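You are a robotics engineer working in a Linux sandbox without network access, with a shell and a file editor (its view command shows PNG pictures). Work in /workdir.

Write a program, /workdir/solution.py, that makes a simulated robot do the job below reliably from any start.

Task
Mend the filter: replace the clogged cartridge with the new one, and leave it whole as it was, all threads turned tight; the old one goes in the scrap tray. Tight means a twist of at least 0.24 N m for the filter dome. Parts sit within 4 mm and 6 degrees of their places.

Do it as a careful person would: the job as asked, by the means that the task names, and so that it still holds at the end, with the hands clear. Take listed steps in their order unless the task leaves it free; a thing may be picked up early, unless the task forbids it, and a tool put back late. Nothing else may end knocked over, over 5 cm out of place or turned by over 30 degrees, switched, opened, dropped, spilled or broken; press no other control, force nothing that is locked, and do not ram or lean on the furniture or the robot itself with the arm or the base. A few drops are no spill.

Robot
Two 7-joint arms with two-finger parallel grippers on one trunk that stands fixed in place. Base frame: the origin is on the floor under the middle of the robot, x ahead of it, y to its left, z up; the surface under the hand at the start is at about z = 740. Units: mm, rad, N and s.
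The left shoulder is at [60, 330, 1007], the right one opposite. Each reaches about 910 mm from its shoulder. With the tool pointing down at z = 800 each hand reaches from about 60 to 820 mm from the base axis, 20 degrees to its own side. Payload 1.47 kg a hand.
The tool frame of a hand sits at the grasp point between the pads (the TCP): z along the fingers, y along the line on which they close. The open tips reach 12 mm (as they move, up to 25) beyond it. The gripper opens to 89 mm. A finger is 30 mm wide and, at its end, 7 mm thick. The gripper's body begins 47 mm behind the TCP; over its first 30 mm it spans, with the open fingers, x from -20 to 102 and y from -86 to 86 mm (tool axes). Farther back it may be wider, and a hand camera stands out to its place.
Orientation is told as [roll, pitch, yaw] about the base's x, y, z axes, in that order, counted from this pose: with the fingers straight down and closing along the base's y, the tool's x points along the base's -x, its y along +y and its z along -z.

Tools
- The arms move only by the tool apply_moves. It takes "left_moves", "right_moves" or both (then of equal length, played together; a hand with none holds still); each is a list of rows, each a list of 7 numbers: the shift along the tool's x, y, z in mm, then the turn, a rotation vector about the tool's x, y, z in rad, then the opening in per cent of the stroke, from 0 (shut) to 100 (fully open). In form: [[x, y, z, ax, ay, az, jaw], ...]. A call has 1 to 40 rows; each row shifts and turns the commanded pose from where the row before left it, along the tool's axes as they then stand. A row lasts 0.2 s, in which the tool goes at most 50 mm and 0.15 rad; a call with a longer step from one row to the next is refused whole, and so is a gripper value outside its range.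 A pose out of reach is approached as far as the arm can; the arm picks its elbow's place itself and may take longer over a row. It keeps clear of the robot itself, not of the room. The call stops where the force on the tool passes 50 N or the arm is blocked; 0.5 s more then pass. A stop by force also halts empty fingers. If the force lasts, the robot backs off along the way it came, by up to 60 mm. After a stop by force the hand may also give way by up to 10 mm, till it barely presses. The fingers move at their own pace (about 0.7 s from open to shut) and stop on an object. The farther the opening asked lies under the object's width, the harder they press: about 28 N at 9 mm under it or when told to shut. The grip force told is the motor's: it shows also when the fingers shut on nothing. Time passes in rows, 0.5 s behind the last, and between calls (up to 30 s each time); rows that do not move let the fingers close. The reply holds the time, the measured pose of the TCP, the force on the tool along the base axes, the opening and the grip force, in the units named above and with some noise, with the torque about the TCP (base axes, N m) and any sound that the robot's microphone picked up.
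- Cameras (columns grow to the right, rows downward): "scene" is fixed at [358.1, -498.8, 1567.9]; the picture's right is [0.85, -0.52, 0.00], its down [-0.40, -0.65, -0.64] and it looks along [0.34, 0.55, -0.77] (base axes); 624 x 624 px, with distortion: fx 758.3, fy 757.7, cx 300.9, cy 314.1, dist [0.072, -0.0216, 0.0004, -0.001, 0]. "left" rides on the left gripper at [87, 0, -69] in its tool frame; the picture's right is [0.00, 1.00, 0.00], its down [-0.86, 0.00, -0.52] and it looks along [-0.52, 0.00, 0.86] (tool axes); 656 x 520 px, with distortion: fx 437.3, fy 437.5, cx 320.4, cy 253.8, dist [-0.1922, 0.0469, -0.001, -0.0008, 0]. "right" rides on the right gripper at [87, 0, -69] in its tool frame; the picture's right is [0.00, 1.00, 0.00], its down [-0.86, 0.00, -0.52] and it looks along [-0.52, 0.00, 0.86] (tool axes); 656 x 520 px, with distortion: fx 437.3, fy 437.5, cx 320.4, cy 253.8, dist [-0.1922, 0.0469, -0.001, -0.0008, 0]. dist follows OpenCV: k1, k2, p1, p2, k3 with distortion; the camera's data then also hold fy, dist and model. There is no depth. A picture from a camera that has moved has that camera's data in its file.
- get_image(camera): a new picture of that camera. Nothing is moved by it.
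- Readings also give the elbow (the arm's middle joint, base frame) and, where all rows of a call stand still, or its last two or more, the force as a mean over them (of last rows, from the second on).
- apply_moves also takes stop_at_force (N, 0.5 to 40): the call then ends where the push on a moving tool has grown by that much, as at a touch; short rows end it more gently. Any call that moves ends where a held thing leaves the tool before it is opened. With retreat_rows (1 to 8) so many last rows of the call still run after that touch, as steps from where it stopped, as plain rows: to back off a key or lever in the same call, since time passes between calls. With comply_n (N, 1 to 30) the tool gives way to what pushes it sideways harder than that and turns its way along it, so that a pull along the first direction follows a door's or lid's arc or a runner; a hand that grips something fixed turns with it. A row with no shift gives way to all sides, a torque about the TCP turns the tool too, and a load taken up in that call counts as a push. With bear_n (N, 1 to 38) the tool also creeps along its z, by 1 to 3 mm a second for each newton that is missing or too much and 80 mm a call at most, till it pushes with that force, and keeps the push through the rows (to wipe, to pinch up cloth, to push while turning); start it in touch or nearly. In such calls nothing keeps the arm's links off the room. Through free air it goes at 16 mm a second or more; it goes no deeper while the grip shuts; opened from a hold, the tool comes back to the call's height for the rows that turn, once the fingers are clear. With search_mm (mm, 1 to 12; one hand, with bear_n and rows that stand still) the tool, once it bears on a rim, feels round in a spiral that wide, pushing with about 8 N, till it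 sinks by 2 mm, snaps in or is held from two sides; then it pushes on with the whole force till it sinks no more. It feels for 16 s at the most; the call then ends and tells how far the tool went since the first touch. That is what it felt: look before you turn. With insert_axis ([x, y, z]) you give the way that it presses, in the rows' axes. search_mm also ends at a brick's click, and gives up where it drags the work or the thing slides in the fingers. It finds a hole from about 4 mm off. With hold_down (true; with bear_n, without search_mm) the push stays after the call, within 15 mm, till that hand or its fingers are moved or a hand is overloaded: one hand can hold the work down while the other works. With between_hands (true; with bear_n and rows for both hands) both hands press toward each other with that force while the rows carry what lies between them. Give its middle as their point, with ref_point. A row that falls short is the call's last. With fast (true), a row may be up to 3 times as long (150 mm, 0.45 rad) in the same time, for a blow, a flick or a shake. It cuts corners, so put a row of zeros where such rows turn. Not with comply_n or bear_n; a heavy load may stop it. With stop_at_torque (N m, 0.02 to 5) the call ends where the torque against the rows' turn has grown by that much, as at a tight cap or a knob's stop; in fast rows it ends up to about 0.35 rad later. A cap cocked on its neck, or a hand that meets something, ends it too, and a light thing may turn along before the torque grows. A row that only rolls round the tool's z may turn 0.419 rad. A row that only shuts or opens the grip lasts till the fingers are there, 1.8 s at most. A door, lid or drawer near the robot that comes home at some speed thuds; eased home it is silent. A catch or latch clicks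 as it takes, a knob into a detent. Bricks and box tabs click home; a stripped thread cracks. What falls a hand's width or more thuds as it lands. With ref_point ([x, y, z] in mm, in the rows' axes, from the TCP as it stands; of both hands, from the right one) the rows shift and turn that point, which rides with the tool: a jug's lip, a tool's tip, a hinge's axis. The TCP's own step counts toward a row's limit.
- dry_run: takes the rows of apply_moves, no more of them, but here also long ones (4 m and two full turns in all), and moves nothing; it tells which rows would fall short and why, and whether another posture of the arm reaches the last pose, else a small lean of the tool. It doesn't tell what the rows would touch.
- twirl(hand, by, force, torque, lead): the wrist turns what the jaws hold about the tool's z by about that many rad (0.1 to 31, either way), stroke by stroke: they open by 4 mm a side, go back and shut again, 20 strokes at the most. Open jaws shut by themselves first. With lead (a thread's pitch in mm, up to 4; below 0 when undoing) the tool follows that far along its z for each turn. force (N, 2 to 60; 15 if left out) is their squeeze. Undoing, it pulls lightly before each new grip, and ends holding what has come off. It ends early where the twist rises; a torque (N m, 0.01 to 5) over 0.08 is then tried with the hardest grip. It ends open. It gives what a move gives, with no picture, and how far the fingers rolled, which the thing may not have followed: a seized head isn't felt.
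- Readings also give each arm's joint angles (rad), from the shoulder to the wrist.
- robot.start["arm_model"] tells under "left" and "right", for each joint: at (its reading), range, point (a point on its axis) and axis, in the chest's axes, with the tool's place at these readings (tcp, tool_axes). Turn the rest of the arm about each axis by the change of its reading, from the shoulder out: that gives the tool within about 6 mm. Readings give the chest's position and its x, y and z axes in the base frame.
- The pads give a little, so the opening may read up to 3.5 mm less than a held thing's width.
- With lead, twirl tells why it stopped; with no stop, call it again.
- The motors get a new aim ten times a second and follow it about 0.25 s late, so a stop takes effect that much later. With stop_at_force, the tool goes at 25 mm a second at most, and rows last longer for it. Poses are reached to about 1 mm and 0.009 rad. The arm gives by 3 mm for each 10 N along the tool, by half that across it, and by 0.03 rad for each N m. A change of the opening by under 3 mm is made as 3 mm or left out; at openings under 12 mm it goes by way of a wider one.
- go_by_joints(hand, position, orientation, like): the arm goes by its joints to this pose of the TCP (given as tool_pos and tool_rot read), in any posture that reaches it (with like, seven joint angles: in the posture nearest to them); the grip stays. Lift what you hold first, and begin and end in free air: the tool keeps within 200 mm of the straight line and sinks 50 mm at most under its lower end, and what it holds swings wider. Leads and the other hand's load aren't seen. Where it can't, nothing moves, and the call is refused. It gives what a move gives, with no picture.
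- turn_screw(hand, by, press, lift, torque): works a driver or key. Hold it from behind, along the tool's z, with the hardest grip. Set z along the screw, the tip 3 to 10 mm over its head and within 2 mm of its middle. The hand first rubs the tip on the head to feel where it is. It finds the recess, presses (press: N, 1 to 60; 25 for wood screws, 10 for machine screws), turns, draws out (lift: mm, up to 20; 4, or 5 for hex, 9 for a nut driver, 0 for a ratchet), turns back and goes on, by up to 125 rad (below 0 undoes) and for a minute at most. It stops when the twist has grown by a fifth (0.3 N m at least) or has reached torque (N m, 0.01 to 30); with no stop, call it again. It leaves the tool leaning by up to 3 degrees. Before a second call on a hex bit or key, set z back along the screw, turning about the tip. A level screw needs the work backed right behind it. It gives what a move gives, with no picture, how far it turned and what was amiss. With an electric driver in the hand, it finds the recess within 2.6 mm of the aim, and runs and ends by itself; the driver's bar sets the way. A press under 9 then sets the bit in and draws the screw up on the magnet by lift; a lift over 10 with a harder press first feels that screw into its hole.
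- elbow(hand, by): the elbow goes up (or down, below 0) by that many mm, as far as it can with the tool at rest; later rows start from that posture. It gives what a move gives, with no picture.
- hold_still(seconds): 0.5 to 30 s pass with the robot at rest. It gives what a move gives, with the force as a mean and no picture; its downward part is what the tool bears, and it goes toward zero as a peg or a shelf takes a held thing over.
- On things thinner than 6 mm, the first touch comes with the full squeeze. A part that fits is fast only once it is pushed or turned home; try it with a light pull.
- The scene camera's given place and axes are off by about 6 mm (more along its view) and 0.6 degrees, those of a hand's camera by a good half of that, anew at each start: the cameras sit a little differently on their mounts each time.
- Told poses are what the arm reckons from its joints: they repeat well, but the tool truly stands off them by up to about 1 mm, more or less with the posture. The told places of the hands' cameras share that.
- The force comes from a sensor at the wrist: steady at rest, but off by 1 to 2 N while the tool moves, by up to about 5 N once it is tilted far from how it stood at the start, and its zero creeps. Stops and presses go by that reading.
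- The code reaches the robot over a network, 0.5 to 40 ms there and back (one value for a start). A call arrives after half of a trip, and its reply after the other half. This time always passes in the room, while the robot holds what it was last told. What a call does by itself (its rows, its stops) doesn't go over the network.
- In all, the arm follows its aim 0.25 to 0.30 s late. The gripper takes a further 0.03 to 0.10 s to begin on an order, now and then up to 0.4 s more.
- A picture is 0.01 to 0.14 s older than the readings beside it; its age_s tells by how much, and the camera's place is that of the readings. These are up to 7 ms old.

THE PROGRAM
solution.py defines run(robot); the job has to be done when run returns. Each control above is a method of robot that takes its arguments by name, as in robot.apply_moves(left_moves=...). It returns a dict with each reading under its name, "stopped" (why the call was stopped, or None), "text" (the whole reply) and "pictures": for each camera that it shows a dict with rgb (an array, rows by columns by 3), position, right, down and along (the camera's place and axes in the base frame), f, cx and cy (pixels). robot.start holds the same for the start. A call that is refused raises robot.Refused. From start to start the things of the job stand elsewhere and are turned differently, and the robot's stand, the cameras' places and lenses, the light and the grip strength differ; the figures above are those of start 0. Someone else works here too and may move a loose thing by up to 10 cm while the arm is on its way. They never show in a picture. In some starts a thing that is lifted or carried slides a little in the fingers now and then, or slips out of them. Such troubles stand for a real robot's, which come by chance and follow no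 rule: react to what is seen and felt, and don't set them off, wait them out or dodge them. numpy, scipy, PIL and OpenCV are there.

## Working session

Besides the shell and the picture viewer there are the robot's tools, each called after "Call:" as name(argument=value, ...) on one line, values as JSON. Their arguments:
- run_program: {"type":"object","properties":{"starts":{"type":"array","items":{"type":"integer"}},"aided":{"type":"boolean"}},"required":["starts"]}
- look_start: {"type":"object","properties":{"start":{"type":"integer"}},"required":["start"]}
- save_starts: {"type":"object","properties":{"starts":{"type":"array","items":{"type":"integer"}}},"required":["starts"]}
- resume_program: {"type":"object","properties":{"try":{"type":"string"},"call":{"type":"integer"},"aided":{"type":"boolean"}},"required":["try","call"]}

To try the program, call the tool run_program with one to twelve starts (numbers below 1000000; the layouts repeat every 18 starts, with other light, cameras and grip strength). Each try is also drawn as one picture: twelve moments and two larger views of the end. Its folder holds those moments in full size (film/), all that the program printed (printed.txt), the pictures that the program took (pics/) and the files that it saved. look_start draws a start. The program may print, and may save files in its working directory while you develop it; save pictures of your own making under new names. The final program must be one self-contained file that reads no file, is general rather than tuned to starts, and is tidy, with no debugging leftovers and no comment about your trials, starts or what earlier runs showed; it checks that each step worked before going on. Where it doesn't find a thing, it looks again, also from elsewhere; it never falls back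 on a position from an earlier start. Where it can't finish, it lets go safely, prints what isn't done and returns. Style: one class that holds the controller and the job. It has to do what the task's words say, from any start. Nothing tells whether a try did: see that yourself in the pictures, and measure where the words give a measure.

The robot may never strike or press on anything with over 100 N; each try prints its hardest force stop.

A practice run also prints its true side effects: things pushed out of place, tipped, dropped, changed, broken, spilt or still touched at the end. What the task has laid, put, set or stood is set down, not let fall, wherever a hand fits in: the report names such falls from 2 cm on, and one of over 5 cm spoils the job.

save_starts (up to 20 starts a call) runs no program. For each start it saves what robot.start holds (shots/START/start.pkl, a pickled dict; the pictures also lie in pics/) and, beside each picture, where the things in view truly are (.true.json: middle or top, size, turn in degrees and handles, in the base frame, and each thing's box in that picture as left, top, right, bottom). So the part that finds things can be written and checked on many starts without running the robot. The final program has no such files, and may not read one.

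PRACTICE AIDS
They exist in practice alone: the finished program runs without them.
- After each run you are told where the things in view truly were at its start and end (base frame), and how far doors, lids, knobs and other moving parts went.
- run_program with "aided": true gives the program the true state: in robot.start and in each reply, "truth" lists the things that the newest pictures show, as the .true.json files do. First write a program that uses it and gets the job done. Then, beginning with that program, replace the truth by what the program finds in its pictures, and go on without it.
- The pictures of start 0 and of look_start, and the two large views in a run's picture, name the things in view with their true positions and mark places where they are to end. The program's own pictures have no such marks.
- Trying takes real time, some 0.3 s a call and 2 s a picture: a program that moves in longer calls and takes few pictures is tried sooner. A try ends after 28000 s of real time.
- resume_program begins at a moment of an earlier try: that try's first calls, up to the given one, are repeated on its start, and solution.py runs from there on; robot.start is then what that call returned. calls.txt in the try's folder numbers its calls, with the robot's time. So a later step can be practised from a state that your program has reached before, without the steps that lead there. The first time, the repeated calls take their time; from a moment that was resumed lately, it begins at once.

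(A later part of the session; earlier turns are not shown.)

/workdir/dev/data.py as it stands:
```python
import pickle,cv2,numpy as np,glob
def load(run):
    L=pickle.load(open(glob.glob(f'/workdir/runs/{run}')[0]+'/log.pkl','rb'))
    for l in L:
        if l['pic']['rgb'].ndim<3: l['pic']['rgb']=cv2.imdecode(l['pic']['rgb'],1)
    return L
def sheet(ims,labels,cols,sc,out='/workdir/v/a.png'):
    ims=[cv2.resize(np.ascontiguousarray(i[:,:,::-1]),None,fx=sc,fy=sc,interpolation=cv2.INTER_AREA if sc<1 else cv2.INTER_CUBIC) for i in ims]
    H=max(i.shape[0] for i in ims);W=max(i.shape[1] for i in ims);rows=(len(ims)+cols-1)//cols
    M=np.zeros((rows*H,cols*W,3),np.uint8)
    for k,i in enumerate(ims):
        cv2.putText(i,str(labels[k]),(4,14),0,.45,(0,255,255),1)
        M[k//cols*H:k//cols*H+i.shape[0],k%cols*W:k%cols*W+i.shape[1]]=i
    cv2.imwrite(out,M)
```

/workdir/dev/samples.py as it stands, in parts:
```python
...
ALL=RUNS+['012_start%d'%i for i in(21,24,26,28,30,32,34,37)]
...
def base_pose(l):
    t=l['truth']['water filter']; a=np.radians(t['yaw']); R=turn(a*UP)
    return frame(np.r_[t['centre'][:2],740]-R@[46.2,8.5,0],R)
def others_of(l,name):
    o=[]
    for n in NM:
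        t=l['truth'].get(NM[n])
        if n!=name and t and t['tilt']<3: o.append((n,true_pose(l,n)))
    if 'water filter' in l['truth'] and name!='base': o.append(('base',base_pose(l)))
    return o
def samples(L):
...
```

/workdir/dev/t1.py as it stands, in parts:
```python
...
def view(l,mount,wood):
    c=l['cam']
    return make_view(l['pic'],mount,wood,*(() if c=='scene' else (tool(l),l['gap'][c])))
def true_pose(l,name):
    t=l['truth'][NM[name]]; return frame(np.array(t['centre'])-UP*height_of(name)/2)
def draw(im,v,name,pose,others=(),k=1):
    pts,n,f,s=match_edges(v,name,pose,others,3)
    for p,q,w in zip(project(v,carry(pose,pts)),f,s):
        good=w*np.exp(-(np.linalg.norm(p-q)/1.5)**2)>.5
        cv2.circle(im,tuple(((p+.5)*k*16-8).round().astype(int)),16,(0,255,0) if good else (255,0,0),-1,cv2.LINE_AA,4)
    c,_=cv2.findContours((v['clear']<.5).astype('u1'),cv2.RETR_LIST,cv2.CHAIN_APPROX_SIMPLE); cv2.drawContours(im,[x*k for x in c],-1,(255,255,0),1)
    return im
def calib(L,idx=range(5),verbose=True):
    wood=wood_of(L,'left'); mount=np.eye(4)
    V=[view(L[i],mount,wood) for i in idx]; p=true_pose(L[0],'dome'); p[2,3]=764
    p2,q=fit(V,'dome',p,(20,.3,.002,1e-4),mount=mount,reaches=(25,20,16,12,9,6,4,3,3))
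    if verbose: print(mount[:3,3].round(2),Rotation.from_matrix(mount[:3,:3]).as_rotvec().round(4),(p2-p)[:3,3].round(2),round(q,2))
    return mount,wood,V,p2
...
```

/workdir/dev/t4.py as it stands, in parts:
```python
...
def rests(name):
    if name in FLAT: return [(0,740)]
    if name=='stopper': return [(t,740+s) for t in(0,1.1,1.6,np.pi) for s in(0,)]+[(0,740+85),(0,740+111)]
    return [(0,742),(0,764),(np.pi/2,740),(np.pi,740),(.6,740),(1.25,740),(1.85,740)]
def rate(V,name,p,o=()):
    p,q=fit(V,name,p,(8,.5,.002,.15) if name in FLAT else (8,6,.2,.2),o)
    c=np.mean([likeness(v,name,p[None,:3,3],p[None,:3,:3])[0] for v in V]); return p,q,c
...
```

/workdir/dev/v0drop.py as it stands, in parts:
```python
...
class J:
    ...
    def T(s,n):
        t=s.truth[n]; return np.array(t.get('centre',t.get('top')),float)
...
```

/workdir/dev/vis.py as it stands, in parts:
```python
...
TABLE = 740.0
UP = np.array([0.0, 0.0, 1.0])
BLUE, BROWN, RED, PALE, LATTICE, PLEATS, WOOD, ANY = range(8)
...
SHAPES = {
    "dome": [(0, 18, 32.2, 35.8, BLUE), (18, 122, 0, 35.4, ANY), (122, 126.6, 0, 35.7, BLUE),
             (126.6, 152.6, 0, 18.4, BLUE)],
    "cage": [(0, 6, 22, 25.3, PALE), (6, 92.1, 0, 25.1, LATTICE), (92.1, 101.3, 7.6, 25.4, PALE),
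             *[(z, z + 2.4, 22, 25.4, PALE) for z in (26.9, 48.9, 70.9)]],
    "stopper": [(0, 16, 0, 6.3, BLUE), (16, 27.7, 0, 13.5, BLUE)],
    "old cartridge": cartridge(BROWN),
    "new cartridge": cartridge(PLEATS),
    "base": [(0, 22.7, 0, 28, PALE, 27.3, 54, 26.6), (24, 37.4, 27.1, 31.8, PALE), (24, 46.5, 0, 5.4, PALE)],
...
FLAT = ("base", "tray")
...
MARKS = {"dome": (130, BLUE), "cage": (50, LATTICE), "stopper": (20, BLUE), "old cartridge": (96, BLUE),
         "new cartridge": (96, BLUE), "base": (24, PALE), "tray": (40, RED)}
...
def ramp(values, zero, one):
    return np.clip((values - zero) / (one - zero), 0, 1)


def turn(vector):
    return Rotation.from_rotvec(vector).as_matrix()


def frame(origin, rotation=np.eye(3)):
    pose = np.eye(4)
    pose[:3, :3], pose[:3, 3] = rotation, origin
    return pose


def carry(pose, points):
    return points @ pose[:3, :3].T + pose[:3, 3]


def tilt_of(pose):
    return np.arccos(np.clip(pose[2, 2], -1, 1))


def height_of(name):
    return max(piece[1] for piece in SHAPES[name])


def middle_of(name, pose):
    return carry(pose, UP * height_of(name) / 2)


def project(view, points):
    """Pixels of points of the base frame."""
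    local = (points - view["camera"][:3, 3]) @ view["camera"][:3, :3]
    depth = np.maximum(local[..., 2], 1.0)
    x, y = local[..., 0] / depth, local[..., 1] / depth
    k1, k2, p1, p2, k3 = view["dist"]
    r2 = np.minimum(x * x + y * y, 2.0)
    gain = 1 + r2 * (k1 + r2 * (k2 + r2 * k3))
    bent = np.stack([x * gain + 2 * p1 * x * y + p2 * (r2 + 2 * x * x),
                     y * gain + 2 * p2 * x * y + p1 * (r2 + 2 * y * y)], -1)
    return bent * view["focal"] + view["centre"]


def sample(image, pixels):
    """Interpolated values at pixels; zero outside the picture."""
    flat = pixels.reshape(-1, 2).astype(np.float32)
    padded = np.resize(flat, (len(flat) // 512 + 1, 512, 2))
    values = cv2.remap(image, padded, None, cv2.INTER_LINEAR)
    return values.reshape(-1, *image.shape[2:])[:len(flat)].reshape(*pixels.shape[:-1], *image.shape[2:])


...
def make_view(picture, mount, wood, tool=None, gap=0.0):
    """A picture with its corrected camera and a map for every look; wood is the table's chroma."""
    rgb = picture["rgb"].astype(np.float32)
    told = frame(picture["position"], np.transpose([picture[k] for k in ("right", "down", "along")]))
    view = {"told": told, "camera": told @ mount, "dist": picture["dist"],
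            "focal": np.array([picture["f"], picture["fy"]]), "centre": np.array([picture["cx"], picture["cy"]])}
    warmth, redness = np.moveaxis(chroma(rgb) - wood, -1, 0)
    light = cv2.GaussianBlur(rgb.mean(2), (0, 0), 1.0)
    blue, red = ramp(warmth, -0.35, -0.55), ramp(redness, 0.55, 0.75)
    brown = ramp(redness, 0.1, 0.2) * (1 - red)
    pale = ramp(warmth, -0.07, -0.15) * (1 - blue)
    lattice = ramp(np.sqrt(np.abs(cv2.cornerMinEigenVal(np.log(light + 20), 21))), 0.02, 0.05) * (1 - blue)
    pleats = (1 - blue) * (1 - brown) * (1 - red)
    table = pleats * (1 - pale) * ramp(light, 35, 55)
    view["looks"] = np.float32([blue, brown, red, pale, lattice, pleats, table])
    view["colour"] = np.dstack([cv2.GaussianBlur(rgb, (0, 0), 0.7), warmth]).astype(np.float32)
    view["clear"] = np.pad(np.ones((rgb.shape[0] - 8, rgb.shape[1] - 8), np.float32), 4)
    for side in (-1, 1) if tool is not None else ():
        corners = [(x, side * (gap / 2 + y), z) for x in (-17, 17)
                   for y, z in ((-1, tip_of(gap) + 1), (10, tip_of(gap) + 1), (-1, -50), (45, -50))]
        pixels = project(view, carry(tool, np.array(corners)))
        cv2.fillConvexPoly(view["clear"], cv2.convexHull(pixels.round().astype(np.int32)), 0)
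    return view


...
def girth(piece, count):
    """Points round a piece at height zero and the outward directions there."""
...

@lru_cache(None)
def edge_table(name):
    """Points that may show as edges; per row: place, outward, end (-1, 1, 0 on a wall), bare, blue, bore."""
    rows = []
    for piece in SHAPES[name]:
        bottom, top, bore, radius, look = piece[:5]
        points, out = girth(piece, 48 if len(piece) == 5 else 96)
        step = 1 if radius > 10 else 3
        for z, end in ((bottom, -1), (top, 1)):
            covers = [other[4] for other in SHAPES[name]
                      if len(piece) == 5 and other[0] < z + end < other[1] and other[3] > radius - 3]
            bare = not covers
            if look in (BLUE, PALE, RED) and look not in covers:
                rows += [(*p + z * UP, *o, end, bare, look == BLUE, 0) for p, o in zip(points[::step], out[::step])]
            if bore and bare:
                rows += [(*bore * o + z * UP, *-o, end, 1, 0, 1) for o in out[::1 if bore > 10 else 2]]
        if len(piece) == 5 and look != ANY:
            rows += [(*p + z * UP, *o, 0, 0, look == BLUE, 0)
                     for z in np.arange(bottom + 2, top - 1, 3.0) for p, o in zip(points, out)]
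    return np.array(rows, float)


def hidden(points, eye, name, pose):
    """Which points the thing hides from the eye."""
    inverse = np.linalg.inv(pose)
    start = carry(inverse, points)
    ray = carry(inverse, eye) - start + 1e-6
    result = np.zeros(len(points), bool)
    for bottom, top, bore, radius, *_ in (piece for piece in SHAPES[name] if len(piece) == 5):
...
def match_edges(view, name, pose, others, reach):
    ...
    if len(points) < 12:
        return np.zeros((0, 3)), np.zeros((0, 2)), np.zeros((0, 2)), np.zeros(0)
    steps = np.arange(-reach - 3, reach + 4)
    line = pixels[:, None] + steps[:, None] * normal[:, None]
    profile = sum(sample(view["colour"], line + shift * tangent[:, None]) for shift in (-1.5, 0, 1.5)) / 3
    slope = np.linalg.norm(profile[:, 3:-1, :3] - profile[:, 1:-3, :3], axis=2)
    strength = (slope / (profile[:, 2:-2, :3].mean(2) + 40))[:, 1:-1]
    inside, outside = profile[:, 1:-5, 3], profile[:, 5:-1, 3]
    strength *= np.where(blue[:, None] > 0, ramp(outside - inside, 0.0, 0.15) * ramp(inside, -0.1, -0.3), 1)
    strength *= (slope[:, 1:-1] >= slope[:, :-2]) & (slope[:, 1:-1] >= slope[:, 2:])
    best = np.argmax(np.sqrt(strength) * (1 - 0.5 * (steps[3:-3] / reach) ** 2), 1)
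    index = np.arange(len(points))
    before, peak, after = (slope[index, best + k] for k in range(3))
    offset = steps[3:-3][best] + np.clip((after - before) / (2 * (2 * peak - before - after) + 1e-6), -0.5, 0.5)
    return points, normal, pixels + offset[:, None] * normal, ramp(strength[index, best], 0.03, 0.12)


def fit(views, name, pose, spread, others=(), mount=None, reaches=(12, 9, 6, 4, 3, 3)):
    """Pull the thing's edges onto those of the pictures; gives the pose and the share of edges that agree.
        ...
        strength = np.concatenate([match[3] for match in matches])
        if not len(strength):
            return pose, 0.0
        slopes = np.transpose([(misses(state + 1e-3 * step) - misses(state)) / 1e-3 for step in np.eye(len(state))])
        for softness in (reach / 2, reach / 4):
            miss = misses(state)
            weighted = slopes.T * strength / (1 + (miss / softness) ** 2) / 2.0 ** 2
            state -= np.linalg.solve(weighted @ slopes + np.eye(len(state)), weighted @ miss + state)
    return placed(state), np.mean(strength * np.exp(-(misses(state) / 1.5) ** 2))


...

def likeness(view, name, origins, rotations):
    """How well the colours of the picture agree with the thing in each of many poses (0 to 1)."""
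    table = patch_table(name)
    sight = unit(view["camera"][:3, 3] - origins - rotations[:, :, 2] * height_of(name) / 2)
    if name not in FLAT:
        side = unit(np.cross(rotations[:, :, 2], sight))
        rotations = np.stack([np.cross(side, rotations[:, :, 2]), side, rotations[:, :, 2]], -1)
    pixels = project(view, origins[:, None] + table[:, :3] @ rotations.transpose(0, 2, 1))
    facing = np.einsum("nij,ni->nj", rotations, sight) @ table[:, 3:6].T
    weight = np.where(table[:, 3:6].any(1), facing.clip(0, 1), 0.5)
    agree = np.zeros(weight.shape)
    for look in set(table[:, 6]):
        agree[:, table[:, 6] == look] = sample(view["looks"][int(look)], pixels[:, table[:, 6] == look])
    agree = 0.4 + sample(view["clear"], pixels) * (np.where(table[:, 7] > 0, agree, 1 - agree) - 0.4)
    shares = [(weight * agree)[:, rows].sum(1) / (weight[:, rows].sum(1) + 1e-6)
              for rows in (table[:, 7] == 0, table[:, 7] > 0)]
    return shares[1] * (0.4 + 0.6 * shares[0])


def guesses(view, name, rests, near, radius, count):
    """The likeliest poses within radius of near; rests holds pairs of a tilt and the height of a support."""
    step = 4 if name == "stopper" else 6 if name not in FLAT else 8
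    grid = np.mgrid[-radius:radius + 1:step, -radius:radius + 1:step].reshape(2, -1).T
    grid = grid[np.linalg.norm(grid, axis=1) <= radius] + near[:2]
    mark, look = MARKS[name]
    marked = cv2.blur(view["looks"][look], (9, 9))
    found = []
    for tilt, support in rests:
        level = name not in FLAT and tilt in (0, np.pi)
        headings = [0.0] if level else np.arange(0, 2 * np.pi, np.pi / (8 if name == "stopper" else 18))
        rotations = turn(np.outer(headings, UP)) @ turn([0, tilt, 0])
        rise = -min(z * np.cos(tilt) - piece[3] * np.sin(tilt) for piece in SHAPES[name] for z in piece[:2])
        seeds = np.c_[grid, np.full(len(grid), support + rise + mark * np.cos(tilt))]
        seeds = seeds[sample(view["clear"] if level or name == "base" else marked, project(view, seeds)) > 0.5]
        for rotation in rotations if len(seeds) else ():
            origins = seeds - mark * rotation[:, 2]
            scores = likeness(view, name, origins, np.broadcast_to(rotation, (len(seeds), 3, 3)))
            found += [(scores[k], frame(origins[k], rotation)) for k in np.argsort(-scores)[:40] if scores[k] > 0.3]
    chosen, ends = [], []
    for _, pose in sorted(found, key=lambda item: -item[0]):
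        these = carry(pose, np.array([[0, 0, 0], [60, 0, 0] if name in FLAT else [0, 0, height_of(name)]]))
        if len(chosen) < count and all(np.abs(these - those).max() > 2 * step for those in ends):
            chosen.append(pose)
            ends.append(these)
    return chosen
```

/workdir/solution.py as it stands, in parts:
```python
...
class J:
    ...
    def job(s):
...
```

```bash
cd /workdir/dev && sed -i 's|np.exp(-(misses(state) / 1.5) \*\* 2)|np.exp(-misses(state) ** 2)|' vis.py && cat > t5.py <<'E'
from t4 import *
ims=[];lab=[]
for s,k,name in [(21,1,'stopper'),(21,2,'stopper'),(28,1,'stopper'),(34,0,'stopper'),(34,1,'stopper'),(28,0,'dome'),(34,0,'dome'),(28,0,'new cartridge'),(34,1,'cage'),(28,0,'cage'),(21,0,'old cartridge'),(34,2,'new cartridge')]:
    L=load(f'012_start{s}'); mount,wood,V,p=calib(L,samples(L)[0][1],False)
    l=[l for l in L if l['tag']=='search' and l['cam']=='left'][k]; v=view(l,mount,wood)
    R=sorted([rate([v],name,g) for g in guesses(v,name,rests(name),np.array([550,50]),550,15)],key=lambda r:-r[1]*r[2]); im=l['pic']['rgb'].copy()
    for j,(p,q,c) in enumerate(R[:4]):
        draw(im,v,name,p) if j==0 else 0
        cv2.putText(im,'%d:%.2f %.2f t%d'%(j,q,c,np.degrees(tilt_of(p))),tuple((project(v,middle_of(name,p))+[10,14*j]).astype(int)),0,.5,(255,0,255),2)
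    ims.append(im);lab.append(f'{s} {name}')
sheet(ims,lab,4,.72)
E
python3 t5.py
```

```text
(no output)
```

View /workdir/v/a.png

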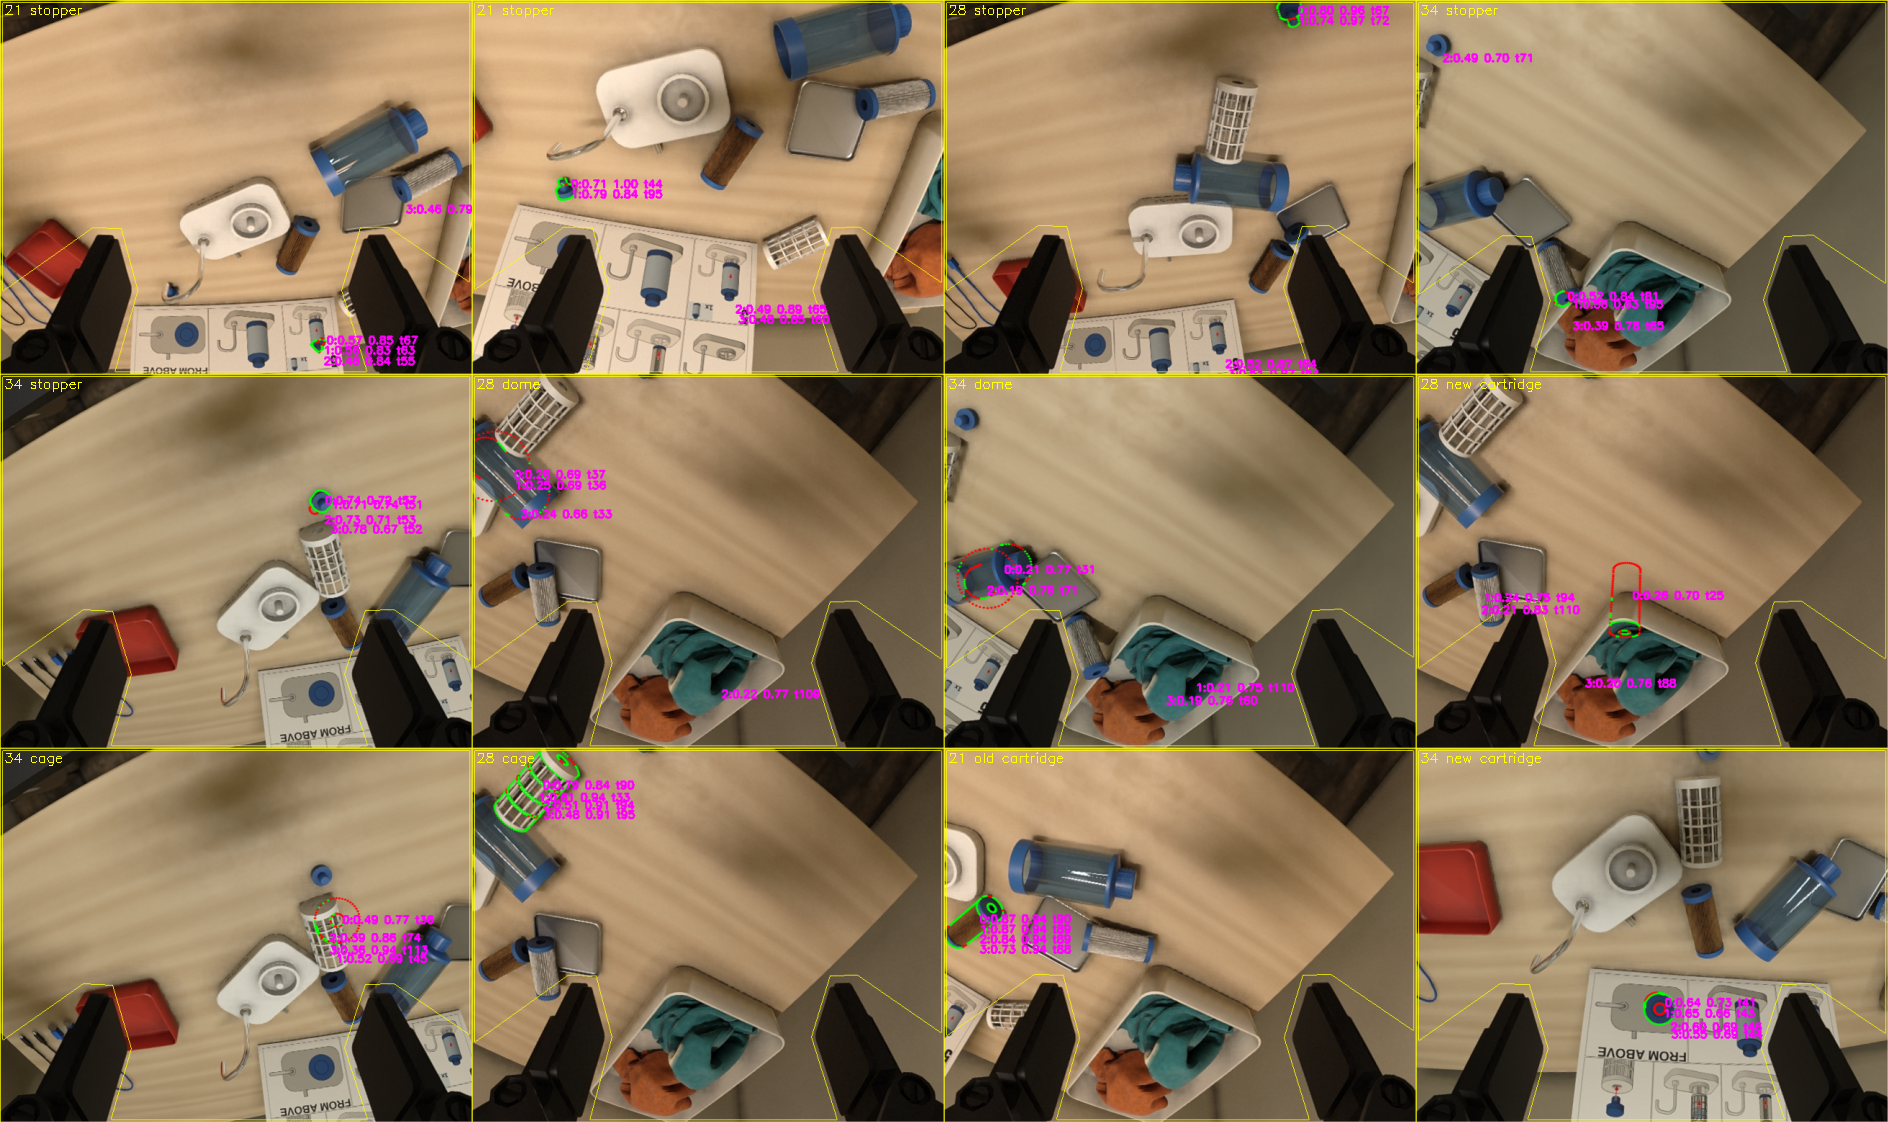

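```bash
cd /workdir/dev && python3 - <<'E'
s=open('vis.py').read()
a=s.index('def guesses(')
s=s[:a]+'''def guesses(views, name, tilt, support, near, radius, count):
    """The likeliest poses with this tilt on a support of this height, within radius of near."""
    step = 4 if name == "stopper" else 8 if name in FLAT else 6
    grid = np.mgrid[-radius:radius + 1:step, -radius:radius + 1:step].reshape(2, -1).T
    grid = grid[np.linalg.norm(grid, axis=1) <= radius] + near[:2]
    mark, look = MARKS[name]
    rise = -min(z * np.cos(tilt) - piece[3] * np.sin(tilt) for piece in SHAPES[name] for z in piece[:2])
    seeds = np.c_[grid, np.full(len(grid), support + rise + mark * np.cos(tilt))]
    level = tilt in (0, np.pi)
    marked = views[-1]["clear"] if level and name != "tray" else cv2.blur(views[-1]["looks"][look], (9, 9))
    seeds = seeds[sample(marked, project(views[-1], seeds)) > 0.5]
    headings = 1 if level and name not in FLAT else 16 if name == "stopper" else 36
    found = []
    for heading in np.arange(headings if len(seeds) else 0) * 2 * np.pi / headings:
        rotation = turn(heading * UP) @ turn([0, tilt, 0])
        origins = seeds - mark * rotation[:, 2]
        scores = np.mean([likeness(view, name, origins, np.tile(rotation, (len(seeds), 1, 1))) for view in views], 0)
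        found += [(scores[k], frame(origins[k], rotation)) for k in np.argsort(-scores)[:60] if scores[k] > 0.45]
    chosen, ends = [], []
    for _, pose in sorted(found, key=lambda item: -item[0]):
        these = carry(pose, np.array([[0, 0, 0], [60, 0, 0] if name in FLAT else [0, 0, height_of(name)]]))
        if len(chosen) < count and all(np.abs(these - those).max() > 2 * step for those in ends):
            chosen.append(pose)
            ends.append(these)
    return chosen


def best_fit(views, name, poses, others):
    """Fit each of the poses; gives the best with its score (0 to 1)."""
    best = (None, 0.0)
    for guess in poses:
        pose, share = fit(views, name, guess, (8, 0.5, 0.002, 0.15) if name in FLAT else (8, 6, 0.2, 0.2), others)
        score = share * np.mean([likeness(view, name, pose[None, :3, 3], pose[None, :3, :3]) for view in views])
        best = max(best, (pose, score), key=lambda item: item[1])
    return best
'''
open('vis.py','w').write(s)
E
cat > t4.py <<'E'
from samples import *
import sys
def rests(name):
    if name in FLAT: return [(0,740)]
    if name=='stopper': return [(t,740+s) for t in(0,1.1,1.6,2.2,np.pi) for s in(0,)]+[(0,740+85),(0,740+111)]
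    return [(0,742),(0,764),(np.pi/2,740),(np.pi,740),(.6,740),(1.25,740),(1.85,740)]
def detect(V,name,near,radius,count=8,o=()):
    return best_fit(V,name,[g for t,s in rests(name) for g in guesses(V,name,t,s,near,radius,count)],o)
if __name__=='__main__':
  rng=np.random.default_rng(0)
  for s in sys.argv[1:]:
    L=load('012_start'+s); mount,wood,V,p=calib(L,samples(L)[0][1],False)
    for name in list(NM)+['base']:
        tn=NM.get(name,'water filter'); ls=[l for l in L if l['tag']=='close '+tn and tn in l['truth']]
        if not ls: continue
        t=ls[-1]['truth'][tn]; V=[view(l,mount,wood) for l in ls]; t0=time.time()
        c=np.array(t['centre']) if name!='base' else middle_of(name,base_pose(ls[0]))
        p,q=detect(V,name,c+rng.normal(0,10,3),80)
        if p is None: print(s,name,'NONE',t); continue
        print(s,name[:7].ljust(7),len(V),'tilt',t['tilt'],round(np.degrees(tilt_of(p))),'err',(middle_of(name,p)-c).round(1),'q %.2f'%q,'%.1fs'%(time.time()-t0))
E
(OMP_NUM_THREADS=1 python3 t4.py 21 24 26 28 > /tmp/a &  OMP_NUM_THREADS=1 python3 t4.py 30 32 34 37 > /tmp/b; wait); cat /tmp/a /tmp/b
```

```text
21 dome    2 tilt 90 90 err [-0.6  0.4 -0.4] q 0.62 1.3s
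21 old car 2 tilt 90 90 err [-0.2  0.1 -0. ] q 0.75 0.7s
21 new car 2 tilt 98 82 err [-0.8  0.5 -0.1] q 0.74 1.6s
21 base    2 tilt 0 0 err [-0.4  0.6 -0.6] q 0.72 0.3s
24 dome    2 tilt 180 73 err [ 50.9   1.5 -18.4] q 0.05 0.7s
24 cage    2 tilt 90 90 err [ 0.3  0.6 -0.3] q 0.69 2.0s
24 old car 2 tilt 90 90 err [-0.7 -0.3  0. ] q 0.78 0.8s
24 new car 2 tilt 0 0 err [-0.7 -0.   0. ] q 0.83 1.5s
24 base    2 tilt 0 0 err [-0.1 -0.6 -0.6] q 0.69 0.3s
26 dome    2 tilt 90 90 err [ 0.7 -0.3  0. ] q 0.65 1.1s
26 old car 2 tilt 90 90 err [-0.2 -0.  -0.2] q 0.69 0.9s
26 new car 2 tilt 39 40 err [ 0.4 -0.3 -0. ] q 0.79 1.6s
26 base    2 tilt 0 0 err [-0.6 -0.9 -0.2] q 0.77 0.3s
28 dome    2 tilt 90 89 err [ 0.1 -0.4  0.5] q 0.52 0.9s
28 cage    2 tilt 90 90 err [-0.1 -0.1 -1. ] q 0.72 2.1s
28 stopper 2 tilt 125 125 err [ 0.2  0.1 -0.8] q 0.67 0.5s
28 old car 2 tilt 90 91 err [-0.4 -1.3  0.7] q 0.54 0.8s
28 new car 2 tilt 85 85 err [-0.1 -0.7 -0.6] q 0.66 1.2s
28 base    2 tilt 0 0 err [-0.5 -0.2 -0.2] q 0.67 0.3s
30 dome    2 tilt 90 90 err [-0.5  1.  -0.4] q 0.64 1.2s
30 cage    2 tilt 90 90 err [-1.   1.1 -1.3] q 0.72 2.1s
30 stopper 2 tilt 63 65 err [-0.3  0.7 -2. ] q 0.70 0.6s
30 old car 2 tilt 73 73 err [ 0.1  1.4 -1.5] q 0.73 1.1s
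30 new car 2 tilt 98 82 err [-0.9  0.8 -1.1] q 0.79 1.1s
30 base    2 tilt 0 0 err [-1.1  1.1 -0.7] q 0.63 0.3s
32 dome    2 tilt 90 90 err [-0.6 -0.9 -0.8] q 0.46 1.1s
32 cage    2 tilt 90 90 err [ 0.2 -0.7 -0.8] q 0.65 2.0s
32 old car 2 tilt 90 90 err [-0.6 -1.3 -0.4] q 0.62 1.0s
32 new car 2 tilt 90 90 err [ 0.1 -1.4  0.1] q 0.57 1.4s
32 base    2 tilt 0 0 err [ 0.  -1.  -0.3] q 0.71 0.3s
34 dome    2 tilt 90 90 err [ 1.1  0.2 -0.4] q 0.69 1.1s
34 cage    2 tilt 90 90 err [ 1.3  0.4 -0.1] q 0.64 2.1s
34 stopper 2 tilt 180 50 err [  6.5   2.2 -10.7] q 0.42 0.6s
34 old car 2 tilt 90 90 err [ 1.   0.7 -0.3] q 0.68 1.0s
34 new car 2 tilt 35 35 err [ 1.1  0.1 -0.5] q 0.76 1.6s
34 base    2 tilt 0 0 err [ 1.3  0.8 -0.5] q 0.68 0.4s
37 cage    2 tilt 0 179 err [-0.9 -2.2  3.7] q 0.28 1.3s
37 stopper 2 tilt 0 1 err [-0.9 -1.1 -0.7] q 0.57 0.1s
37 old car 2 tilt 96 97 err [-0.2 -0.2  0.8] q 0.87 0.7s
37 new car 2 tilt 0 0 err [-0.7 -0.5  0.3] q 0.75 1.6s
37 base    2 tilt 0 0 err [-0.9 -0.4 -0.1] q 0.68 0.3s
```

```bash
cd /workdir/dev && python3 - <<'E'
s=open('vis.py').read()
s=s.replace('''    strength *= np.where(blue[:, None] > 0, ramp(outside - inside, 0.0, 0.15) * ramp(inside, -0.1, -0.3), 1)''','''    border = np.maximum(ramp(outside - inside, 0.0, 0.15), 0.7 * ramp(outside, -0.45, -0.6))
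    strength *= np.where(blue[:, None] > 0, border * ramp(inside, -0.1, -0.3), 1)''')
open('vis.py','w').write(s)
E
cat > t5.py <<'E'
from t4 import *
ims=[];lab=[]
for s,name in [(24,'dome'),(34,'stopper'),(37,'cage')]:
    L=load(f'012_start{s}'); mount,wood,V,p=calib(L,samples(L)[0][1],False)
    ls=[l for l in L if l['tag']=='close '+NM[name]]; V=[view(l,mount,wood) for l in ls]; t=ls[0]['truth'][NM[name]]; print([l['truth'][NM[name]] for l in ls])
    p0=frame(t['centre'],turn([np.radians(t['tilt']),0,0]))@frame(-UP*height_of(name)/2)
    p,q=fit(V,name,p0,(8,6,.2,.2)); print(name,q,[likeness(v,name,p[None,:3,3],p[None,:3,:3]) for v in V], detect(V,name,np.array(t['centre']),60)[1])
    for l,v in zip(ls,V): ims.append(draw(l['pic']['rgb'].copy(),v,name,p));lab.append(f'{s} {name}')
sheet(ims,lab,3,.9)
E
python3 t5.py
```

```text
[{'name': 'filter dome', 'centre': [307.0, 270.0, 816.0], 'size': [72.0, 72.0, 153.0], 'yaw': -90.0, 'tilt': 180, 'foot_top_z': [740.0, 893.0]}, {'name': 'filter dome', 'centre': [307.0, 270.0, 816.0], 'size': [72.0, 72.0, 153.0], 'yaw': -90.0, 'tilt': 180, 'foot_top_z': [740.0, 893.0]}]
dome 0.7708095188088131 [array([0.46131972]), array([0.3975368])] 0.06593649894948776
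[{'name': 'sealing stopper', 'centre': [433.0, 87.0, 754.0], 'size': [28.0, 28.0, 28.0], 'yaw': -153.0, 'tilt': 180, 'foot_top_z': [740.0, 768.0]}, {'name': 'sealing stopper', 'centre': [433.0, 87.0, 754.0], 'size': [28.0, 28.0, 28.0], 'yaw': -153.0, 'tilt': 180, 'foot_top_z': [740.0, 768.0]}]
stopper 0.6119840188737344 [array([0.62745124]), array([0.61350127])] 0.40754552889787515
[{'name': 'cartridge cage', 'centre': [463.0, 21.0, 790.0], 'size': [51.0, 51.0, 101.0], 'yaw': -60.0, 'tilt': 0, 'foot_top_z': [740.0, 841.0]}, {'name': 'cartridge cage', 'centre': [463.0, 21.0, 790.0], 'size': [51.0, 51.0, 101.0], 'yaw': -60.0, 'tilt': 0, 'foot_top_z': [740.0, 841.0]}]
cage 0.5939886278663657 [array([0.51056694]), array([0.70382727])] 0.36511540117134295
```

View /workdir/v/a.png

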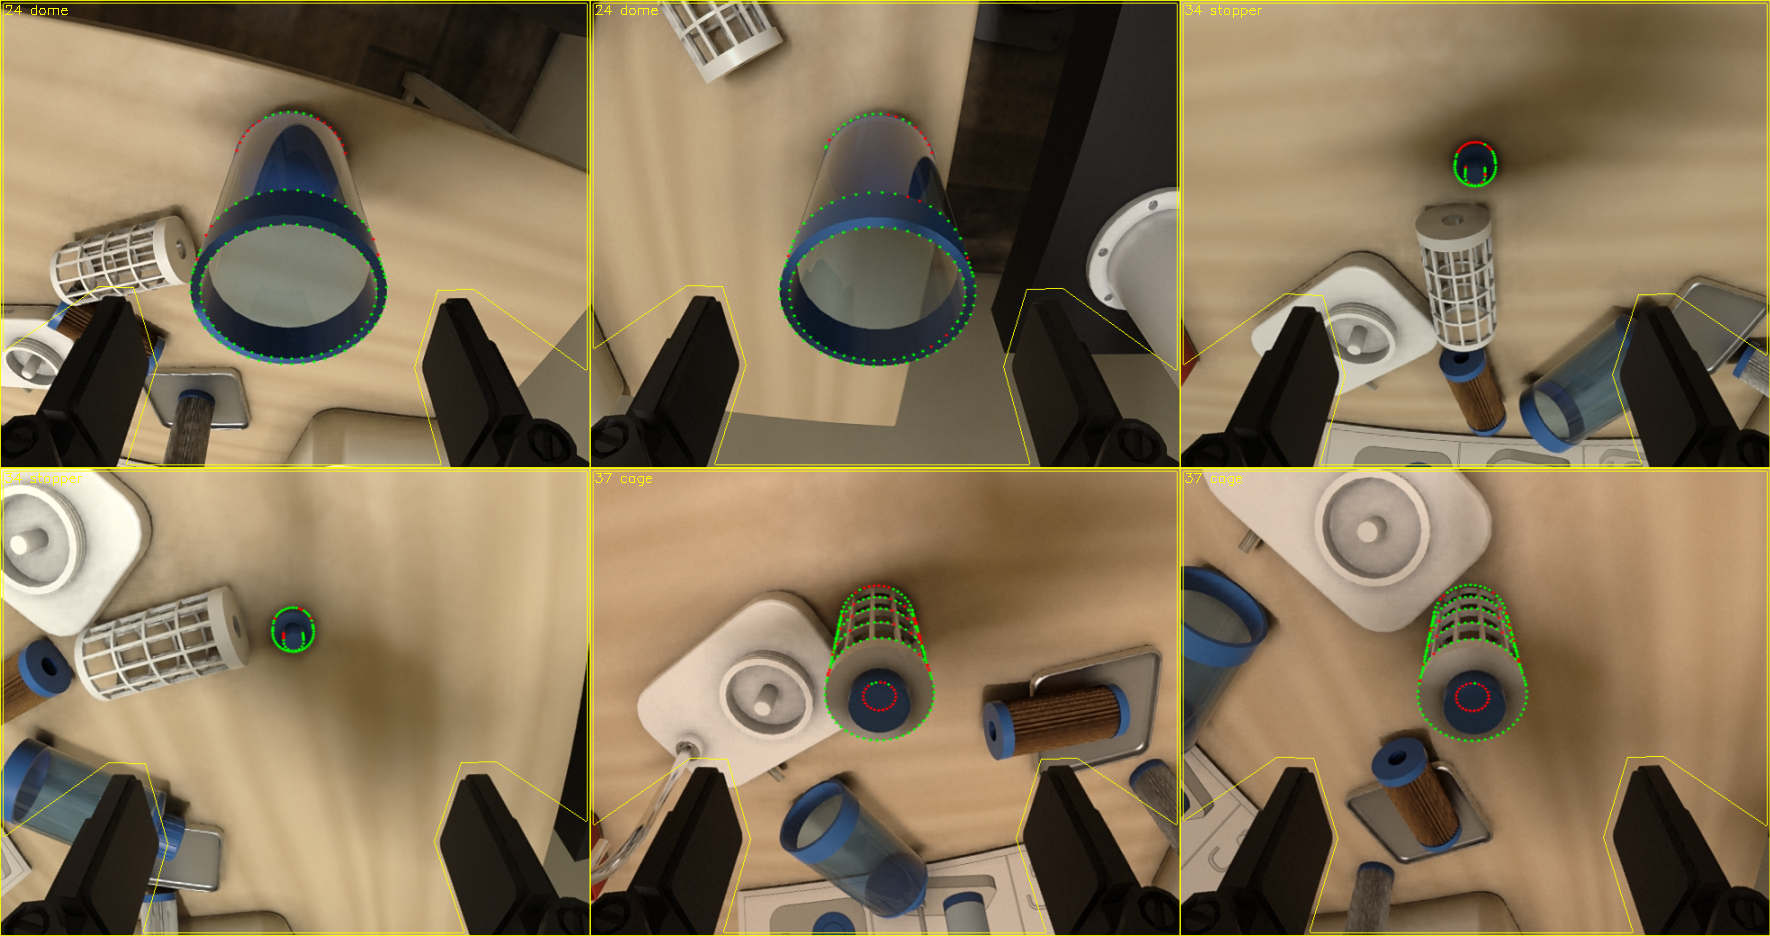

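```bash
cd /workdir/dev && python3 - <<'E'
s=open('vis.py').read()
a=s.index('@lru_cache(None)\ndef patch_table'); b=s.index('def likeness(')
s=s[:a]+'''@lru_cache(None)
def patch_table(name):
    """Points with a look to expect; per row: place, facing, look, wanted. Round things turn x to the eye."""
    pieces = SHAPES[name]
    if name in FLAT:
        return np.array([(*p + pieces[0][1] * UP + step * o, *UP, pieces[0][4], step < 0)
                         for p, o in zip(*girth(pieces[0], 20)) for step in (-9, 9)], float)
    rows = []
    for bottom, top, bore, radius, look in pieces[:3 if name == "cage" else None]:
        if look == ANY:
            continue
        narrow = radius < 0.7 * max(piece[3] for piece in pieces)
        shy = UP * narrow * (1 if bottom else -1)
        for z in np.linspace(bottom, top, 2 * min(3, int((top - bottom) // 14) + 1) + 1)[1::2]:
            outs = [np.array([np.cos(a), np.sin(a), 0]) for a in (-0.7, 0, 0.7)]
            rows += [(*radius * o + z * UP, *o + shy, look, 1) for o in outs]
            if look not in (PLEATS, LATTICE) and not narrow:
                rows += [(0, side * (radius + 6), z, 0, 0, 0, look, 0) for side in (-1, 1)]
        for z, end in ((bottom, -1), (top, 1)):
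            if z in (0, height_of(name)):
                rows += [(0, 0, z + end * 8, 0.5, 0, 0, look, 0)] * (look == BLUE and narrow)
                rows += [(*0.8 * radius * o + z * UP, *end * UP, look, 1)
                         for o in girth((0,) * 5, 6)[1] if bore < radius / 2]
                rows += [(-radius - 6, 0, z, *end * UP, look, 0), (radius + 6, 0, z, *-end * UP, look, 0)] * (not narrow)
    return np.array(rows, float)


'''+s[b:]
s=s.replace('''    pale = ramp(warmth, -0.07, -0.15) * (1 - blue)''','''    shade = np.log(np.percentile(light, 70) / (light + 1)).clip(0, 0.8)
    pale = ramp(warmth - 0.2 * shade, -0.08, -0.16) * (1 - blue)''')
open('vis.py','w').write(s)
E
(OMP_NUM_THREADS=1 python3 t4.py 21 24 26 28 > /tmp/a &  OMP_NUM_THREADS=1 python3 t4.py 30 32 34 37 > /tmp/b; wait); cat /tmp/a /tmp/b | awk '{printf "%s %s t%s/%s q%s | ", $1,$2,$(NF>9?(($3~/^[12]$/)?5:6):5),$(($3~/^[12]$/)?6:7),$(NF-1)} NR%5==0{print ""}'
```

```text
21 dome t90/90 q0.74 | 21 old t90/90 q0.72 | 21 new t98/82 q0.73 | 21 base t0/0 q0.78 | 24 dome t180/179 q0.41 | 
24 cage t90/90 q0.72 | 24 old t90/90 q0.75 | 24 new t0/0 q0.84 | 24 base t0/0 q0.76 | 26 dome t90/90 q0.66 | 
26 old t90/90 q0.67 | 26 new t39/40 q0.75 | 26 base t0/0 q0.80 | 28 dome t90/89 q0.53 | 28 cage t90/90 q0.68 | 
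28 stopper t125/125 q0.65 | 28 old t90/90 q0.57 | 28 new t85/85 q0.65 | 28 base t0/0 q0.70 | 30 dome t90/90 q0.72 | 
30 cage t90/90 q0.65 | 30 stopper t63/65 q0.76 | 30 old t73/73 q0.74 | 30 new t98/82 q0.80 | 30 base t0/0 q0.71 | 
32 dome t90/90 q0.46 | 32 cage t90/90 q0.55 | 32 old t90/90 q0.60 | 32 new t90/90 q0.55 | 32 base t0/0 q0.73 | 
34 dome t90/90 q0.70 | 34 cage t90/90 q0.56 | 34 stopper t180/18 q0.58 | 34 old t90/90 q0.67 | 34 new t35/35 q0.75 | 
34 base t0/0 q0.72 | 37 cage t0/0 q0.47 | 37 stopper t0/1 q0.82 | 37 old t96/84 q0.82 | 37 new t0/0 q0.77 | 
37 base t0/0 q0.72 | 
```

```bash
cd /workdir/dev && python3 - <<'E'
s=open('vis.py').read()
s=s.replace('''def project(view''','''def lowest(name, pose):
    """The height of the lowest point of a round thing."""
    tilt = tilt_of(pose)
    return pose[2, 3] + min(z * np.cos(tilt) - piece[3] * np.sin(tilt) for piece in SHAPES[name] for z in piece[:2])


def project(view''')
s=s.replace('''    rise = -min(z * np.cos(tilt) - piece[3] * np.sin(tilt) for piece in SHAPES[name] for z in piece[:2])
''','''    rise = -lowest(name, frame([0, 0, 0], turn([0, tilt, 0])))
''')
s=s.replace('''        best = max(best, (pose, score), key''','''        best = max(best, (pose, score * ramp(lowest(name, pose), TABLE - 16, TABLE - 4)), key''')
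open('vis.py','w').write(s)
E
cat > t6.py <<'E'
from samples import *
E={};Q={}
for r in RUNS:
    L=load(r); tags=[l['tag'] for l in L]
    if 'socket' not in tags: continue
    mount,wood,V,pd=calib(L,samples(L)[0][1],False); T={}; ref=None
    for l in L:
        T.update(l['truth']); l=dict(l,truth=T); t=l['tag']
        if l['cam']!='left': continue
        if t in('socket','new_side','new_over','new_in','cage2_side','cage2_over','cage2_in','dome3_side','dome3_over','dome3_low','dome3_seated','end'):
            v=view(l,mount,wood); p,q=fit([v],'base',base_pose(l),(8,.3,.002,.1),others_of(l,'base'))
            if ref is None: ref=p; b=np.arctan2(p[1,3]-330,p[0,3]-60)+.5; B=turn(-b*UP); E.setdefault('caldome',[]).append(B@(pd-ref)[:3,3]);Q.setdefault('caldome',[]).append(0)
            E.setdefault(t,[]).append(B@(p-ref)[:3,3]); Q.setdefault(t,[]).append(q*likeness(v,'base',p[None,:3,3],p[None,:3,:3])[0])
            if t in('dome3_seated','end'):
                p,q=fit([v],'dome',true_pose(l,'dome'),(5,5,.05,1e-4)); E.setdefault(t+' DOME',[]).append(B@(p-ref)[:3,3]); Q.setdefault(t+' DOME',[]).append(q*likeness(v,'dome',p[None,:3,3],p[None,:3,:3])[0])
np.set_printoptions(linewidth=200,suppress=True)
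for t,e in E.items(): e=np.array(e); print(t.ljust(18),'x',e[:,0].round(1),'y',e[:,1].round(1),'q',np.round(Q[t],2),e[:,2].round(1) if 'DOME' in t else '')
E
python3 t6.py
```

```text
caldome            x [ 0.3 -0.   0.   0.3 -0.1  0.4  0.1  2.   8.8] y [-0.2 -0.1 -0.2 -0.3 -0.3 -0.3 -0.  -5.1 -7.8] q [0 0 0 0 0 0 0 0 0] 
socket             x [0. 0. 0. 0. 0. 0. 0. 0. 0.] y [0. 0. 0. 0. 0. 0. 0. 0. 0.] q [0.69 0.82 0.78 0.62 0.76 0.71 0.81 0.54 0.68] 
new_side           x [ 0.3 -0.1 -0.   0.2 -0.  -0.  -0.4 -1. ] y [ 0.1 -0.2 -0.   0.  -0.  -0.1  0.   0.1] q [0.66 0.68 0.62 0.56 0.7  0.67 0.51 0.5 ] 
new_over           x [-0.2 -0.1  0.  -0.2 -0.2  0.  -0.2 -0.2] y [ 0.2  0.1 -0.  -0.  -0.1 -0.3 -0.1 -0.2] q [0.51 0.67 0.63 0.55 0.55 0.62 0.57 0.51] 
new_in             x [-0.1 -0.2  0.  -0.1 -0.1 -0.  -1.  -0.1] y [ 0.1  0.3 -0.2 -0.1 -0.2 -0.2  0.2 -0.1] q [0.46 0.68 0.66 0.5  0.48 0.61 0.45 0.46] 
cage2_side         x [ 0.1 -0.1  0.1 -0.3  0.2 -0.3  0.9] y [ 0.2  0.1  0.1  0.  -0.5  0.1 -1.2] q [0.63 0.53 0.55 0.68 0.63 0.45 0.54] 
cage2_over         x [-0.1 -0.1 -0.2 -0.5  0.  -0.8  1.3] y [ 0.2 -0.2 -0.2  0.  -0.5  0.4 -1. ] q [0.58 0.66 0.53 0.64 0.6  0.6  0.6 ] 
cage2_in           x [-0.4  0.2  0.1  0.1  0.1 -1.3 -0.2] y [ 0.1 -0.2  0.1  0.2 -0.3  0.2  0.1] q [0.42 0.58 0.48 0.53 0.62 0.42 0.45] 
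dome3_side         x [ 0.4  0.2  0.6 -0.2 -0.1 -0.1  1.8] y [ 0.1  0.3  0.1  0.3 -0.6  0.1 -0.8] q [0.52 0.59 0.51 0.62 0.46 0.52 0.29] 
dome3_over         x [-0.1 -0.2 -0.3  0.1 -0.1  2.6] y [ 0.3 -0.1  0.3 -0.4  0.2 -1.1] q [0.55 0.56 0.58 0.44 0.52 0.36] 
dome3_low          x [-0.   0.3 -0.6  0.2 -1.7] y [ 0.5  0.2  0.1 -0.6  0.3] q [0.49 0.62 0.48 0.48 0.32] 
dome3_seated       x [-0.4  0.6 -0.6  0.2 -1.9  0.4] y [ 0.5  0.1  0.7 -0.1  0.6  0.4] q [0.5  0.61 0.49 0.55 0.35 0.44] 
dome3_seated DOME  x [ 0.3  0.5 -0.   0.3 -0.3  0.9] y [-0.3 -2.   0.3 -0.4  0.   0.8] q [0.57 0.54 0.63 0.6  0.59 0.61] [33.9 37.4 34.2 34.1 34.1 33.8]
end                x [ 8.9 -1.1  1.1  0.6 -0.1  3.9] y [-3.2  0.   1.3  0.6  0.3  4.9] q [0.45 0.39 0.42 0.43 0.55 0.4 ] 
end DOME           x [ 8.4  2.   0.   0.5 -0.2  2.5] y [-3.9  2.1  0.5  0.3 -0.1  3. ] q [0.64 0.68 0.61 0.69 0.72 0.63] [23.8 36.  24.1 23.5 24.1 24.1]
```

```bash
cd /workdir/dev
cat > t7.py <<'E'
from samples import *
rng=np.random.default_rng(0); Q={}
for r in ALL[::2]:
    L=load(r); S=samples(L); mount,wood,V,pd=calib(L,S[0][1],False)
    for n,idx,kind in S:
        if len(idx)>1: continue
        l=L[idx[0]]; v=view(l,mount,wood); o=others_of(l,n); p0=base_pose(l) if n=='base' else true_pose(l,n)
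        p,q=best_fit([v],n,[p0],o); c=likeness(v,n,p[None,:3,3],p[None,:3,:3])[0]
        a=rng.uniform(0,6.3); d=np.array([np.cos(a),np.sin(a),0])
        res=[q,c,np.degrees(tilt_of(p)),abs((p-p0)[2,3])]
        for k in (3,6,25):
            p2,q2=best_fit([v],n,[frame(k*d)@p0],o); ok=p2 is not None and np.linalg.norm((p2-p)[:3,3])<1.5
            res+=[ok, 0 if ok else q2]
        Q.setdefault((n,kind),[]).append(res)
np.set_printoptions(linewidth=200,suppress=True,precision=2)
for k,v in Q.items():
    v=np.array(v,float); print(k,len(v),'q',np.percentile(v[:,0],[0,10,50]),'c',np.percentile(v[:,1],[0,50]),'tilt,dz',v[:,2:4].max(0),'conv',v[:,[4,6,8]].mean(0),'false',v[:,[5,7,9]].max(0))
E
cat > t8.py <<'E'
from samples import *
rng=np.random.default_rng(0)
for reaches in [(25,20,16,12,9,6,4,3,3),(45,40,32,25,20,16,12,9,6,4,3,3)]:
  bad=0;n=0
  for r in ALL[::2]:
    L=load(r); idx=samples(L)[0][1]; m0,wood,V,p0=calib(L,idx,False)
    for k in range(6):
        err=frame(rng.normal(0,1,3)*[4,4,8],turn(rng.normal(0,.008,3))); W=[dict(v,told=v['told']@m0@np.linalg.inv(err)) for v in V]; m=np.eye(4)
        p,q=fit(W,'dome',frame(np.r_[rng.normal(0,5,2),0])@p0,(20,.3,.002,1e-4),mount=m,reaches=reaches); n+=1
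        if np.linalg.norm((m-err)[:3,3])>1.5: bad+=1; print(r,(m-err)[:3,3].round(1),round(q,2))
  print(reaches,bad,n)
E
(OMP_NUM_THREADS=1 python3 t7.py > /tmp/a &  OMP_NUM_THREADS=1 python3 t8.py > /tmp/b; wait); cat /tmp/a /tmp/b
```

```text
('dome', 'held') 28 q [0.49 0.51 0.6 ] c [0.67 0.73] tilt,dz [2.03 1.27] conv [0.89 0.82 0.04] false [0.47 0.41 0.08]
('dome', 'fixed') 18 q [0.4  0.48 0.54] c [0.71 0.81] tilt,dz [2.08 1.19] conv [1.   0.94 0.  ] false [0.   0.44 0.07]
('cage', 'fixed') 30 q [0.07 0.26 0.34] c [0.35 0.55] tilt,dz [3.31 6.66] conv [0.4 0.1 0. ] false [0.38 0.33 0.09]
('stopper', 'fixed') 29 q [0.56 0.62 0.81] c [0.68 1.  ] tilt,dz [5.65 1.34] conv [0.97 0.9  0.  ] false [0.3  0.35 0.12]
('cage', 'held') 29 q [0.07 0.25 0.33] c [0.39 0.49] tilt,dz [ 3.75 13.77] conv [0.34 0.   0.  ] false [0.29 0.3  0.11]
('old cartridge', 'fixed') 13 q [0.7  0.71 0.74] c [0.84 0.88] tilt,dz [1.74 0.71] conv [0.85 0.77 0.  ] false [0.24 0.68 0.11]
('base', 'flat') 15 q [0.44 0.49 0.62] c [0.61 0.81] tilt,dz [0.07 0.63] conv [1.   0.67 0.  ] false [0.   0.32 0.09]
('old cartridge', 'held') 13 q [0.54 0.66 0.71] c [0.74 0.78] tilt,dz [1.7 0.6] conv [0.92 0.69 0.  ] false [0.65 0.68 0.09]
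('new cartridge', 'fixed') 16 q [0.64 0.72 0.75] c [0.88 0.95] tilt,dz [1.71 0.89] conv [1.   0.38 0.  ] false [0.   0.56 0.12]
('new cartridge', 'held') 16 q [0.58 0.64 0.68] c [0.72 0.83] tilt,dz [1.68 0.66] conv [0.94 0.38 0.  ] false [0.43 0.32 0.14]
010_start2 [10.2 -0.9 -0.8] 0.49
010_start5 [ 0.7 -9.  -5.2] 0.38
008_start9 [-4.4 -0.1 -1.6] 0.35
012_start21 [-6.3  4.2  2.4] 0.18
012_start21 [8.4 3.1 1.9] 0.43
012_start26 [-0.4 -6.7 11. ] 0.05
012_start30 [ 0.6 11.3  6.7] 0.19
(25, 20, 16, 12, 9, 6, 4, 3, 3) 7 54
(45, 40, 32, 25, 20, 16, 12, 9, 6, 4, 3, 3) 0 54
```

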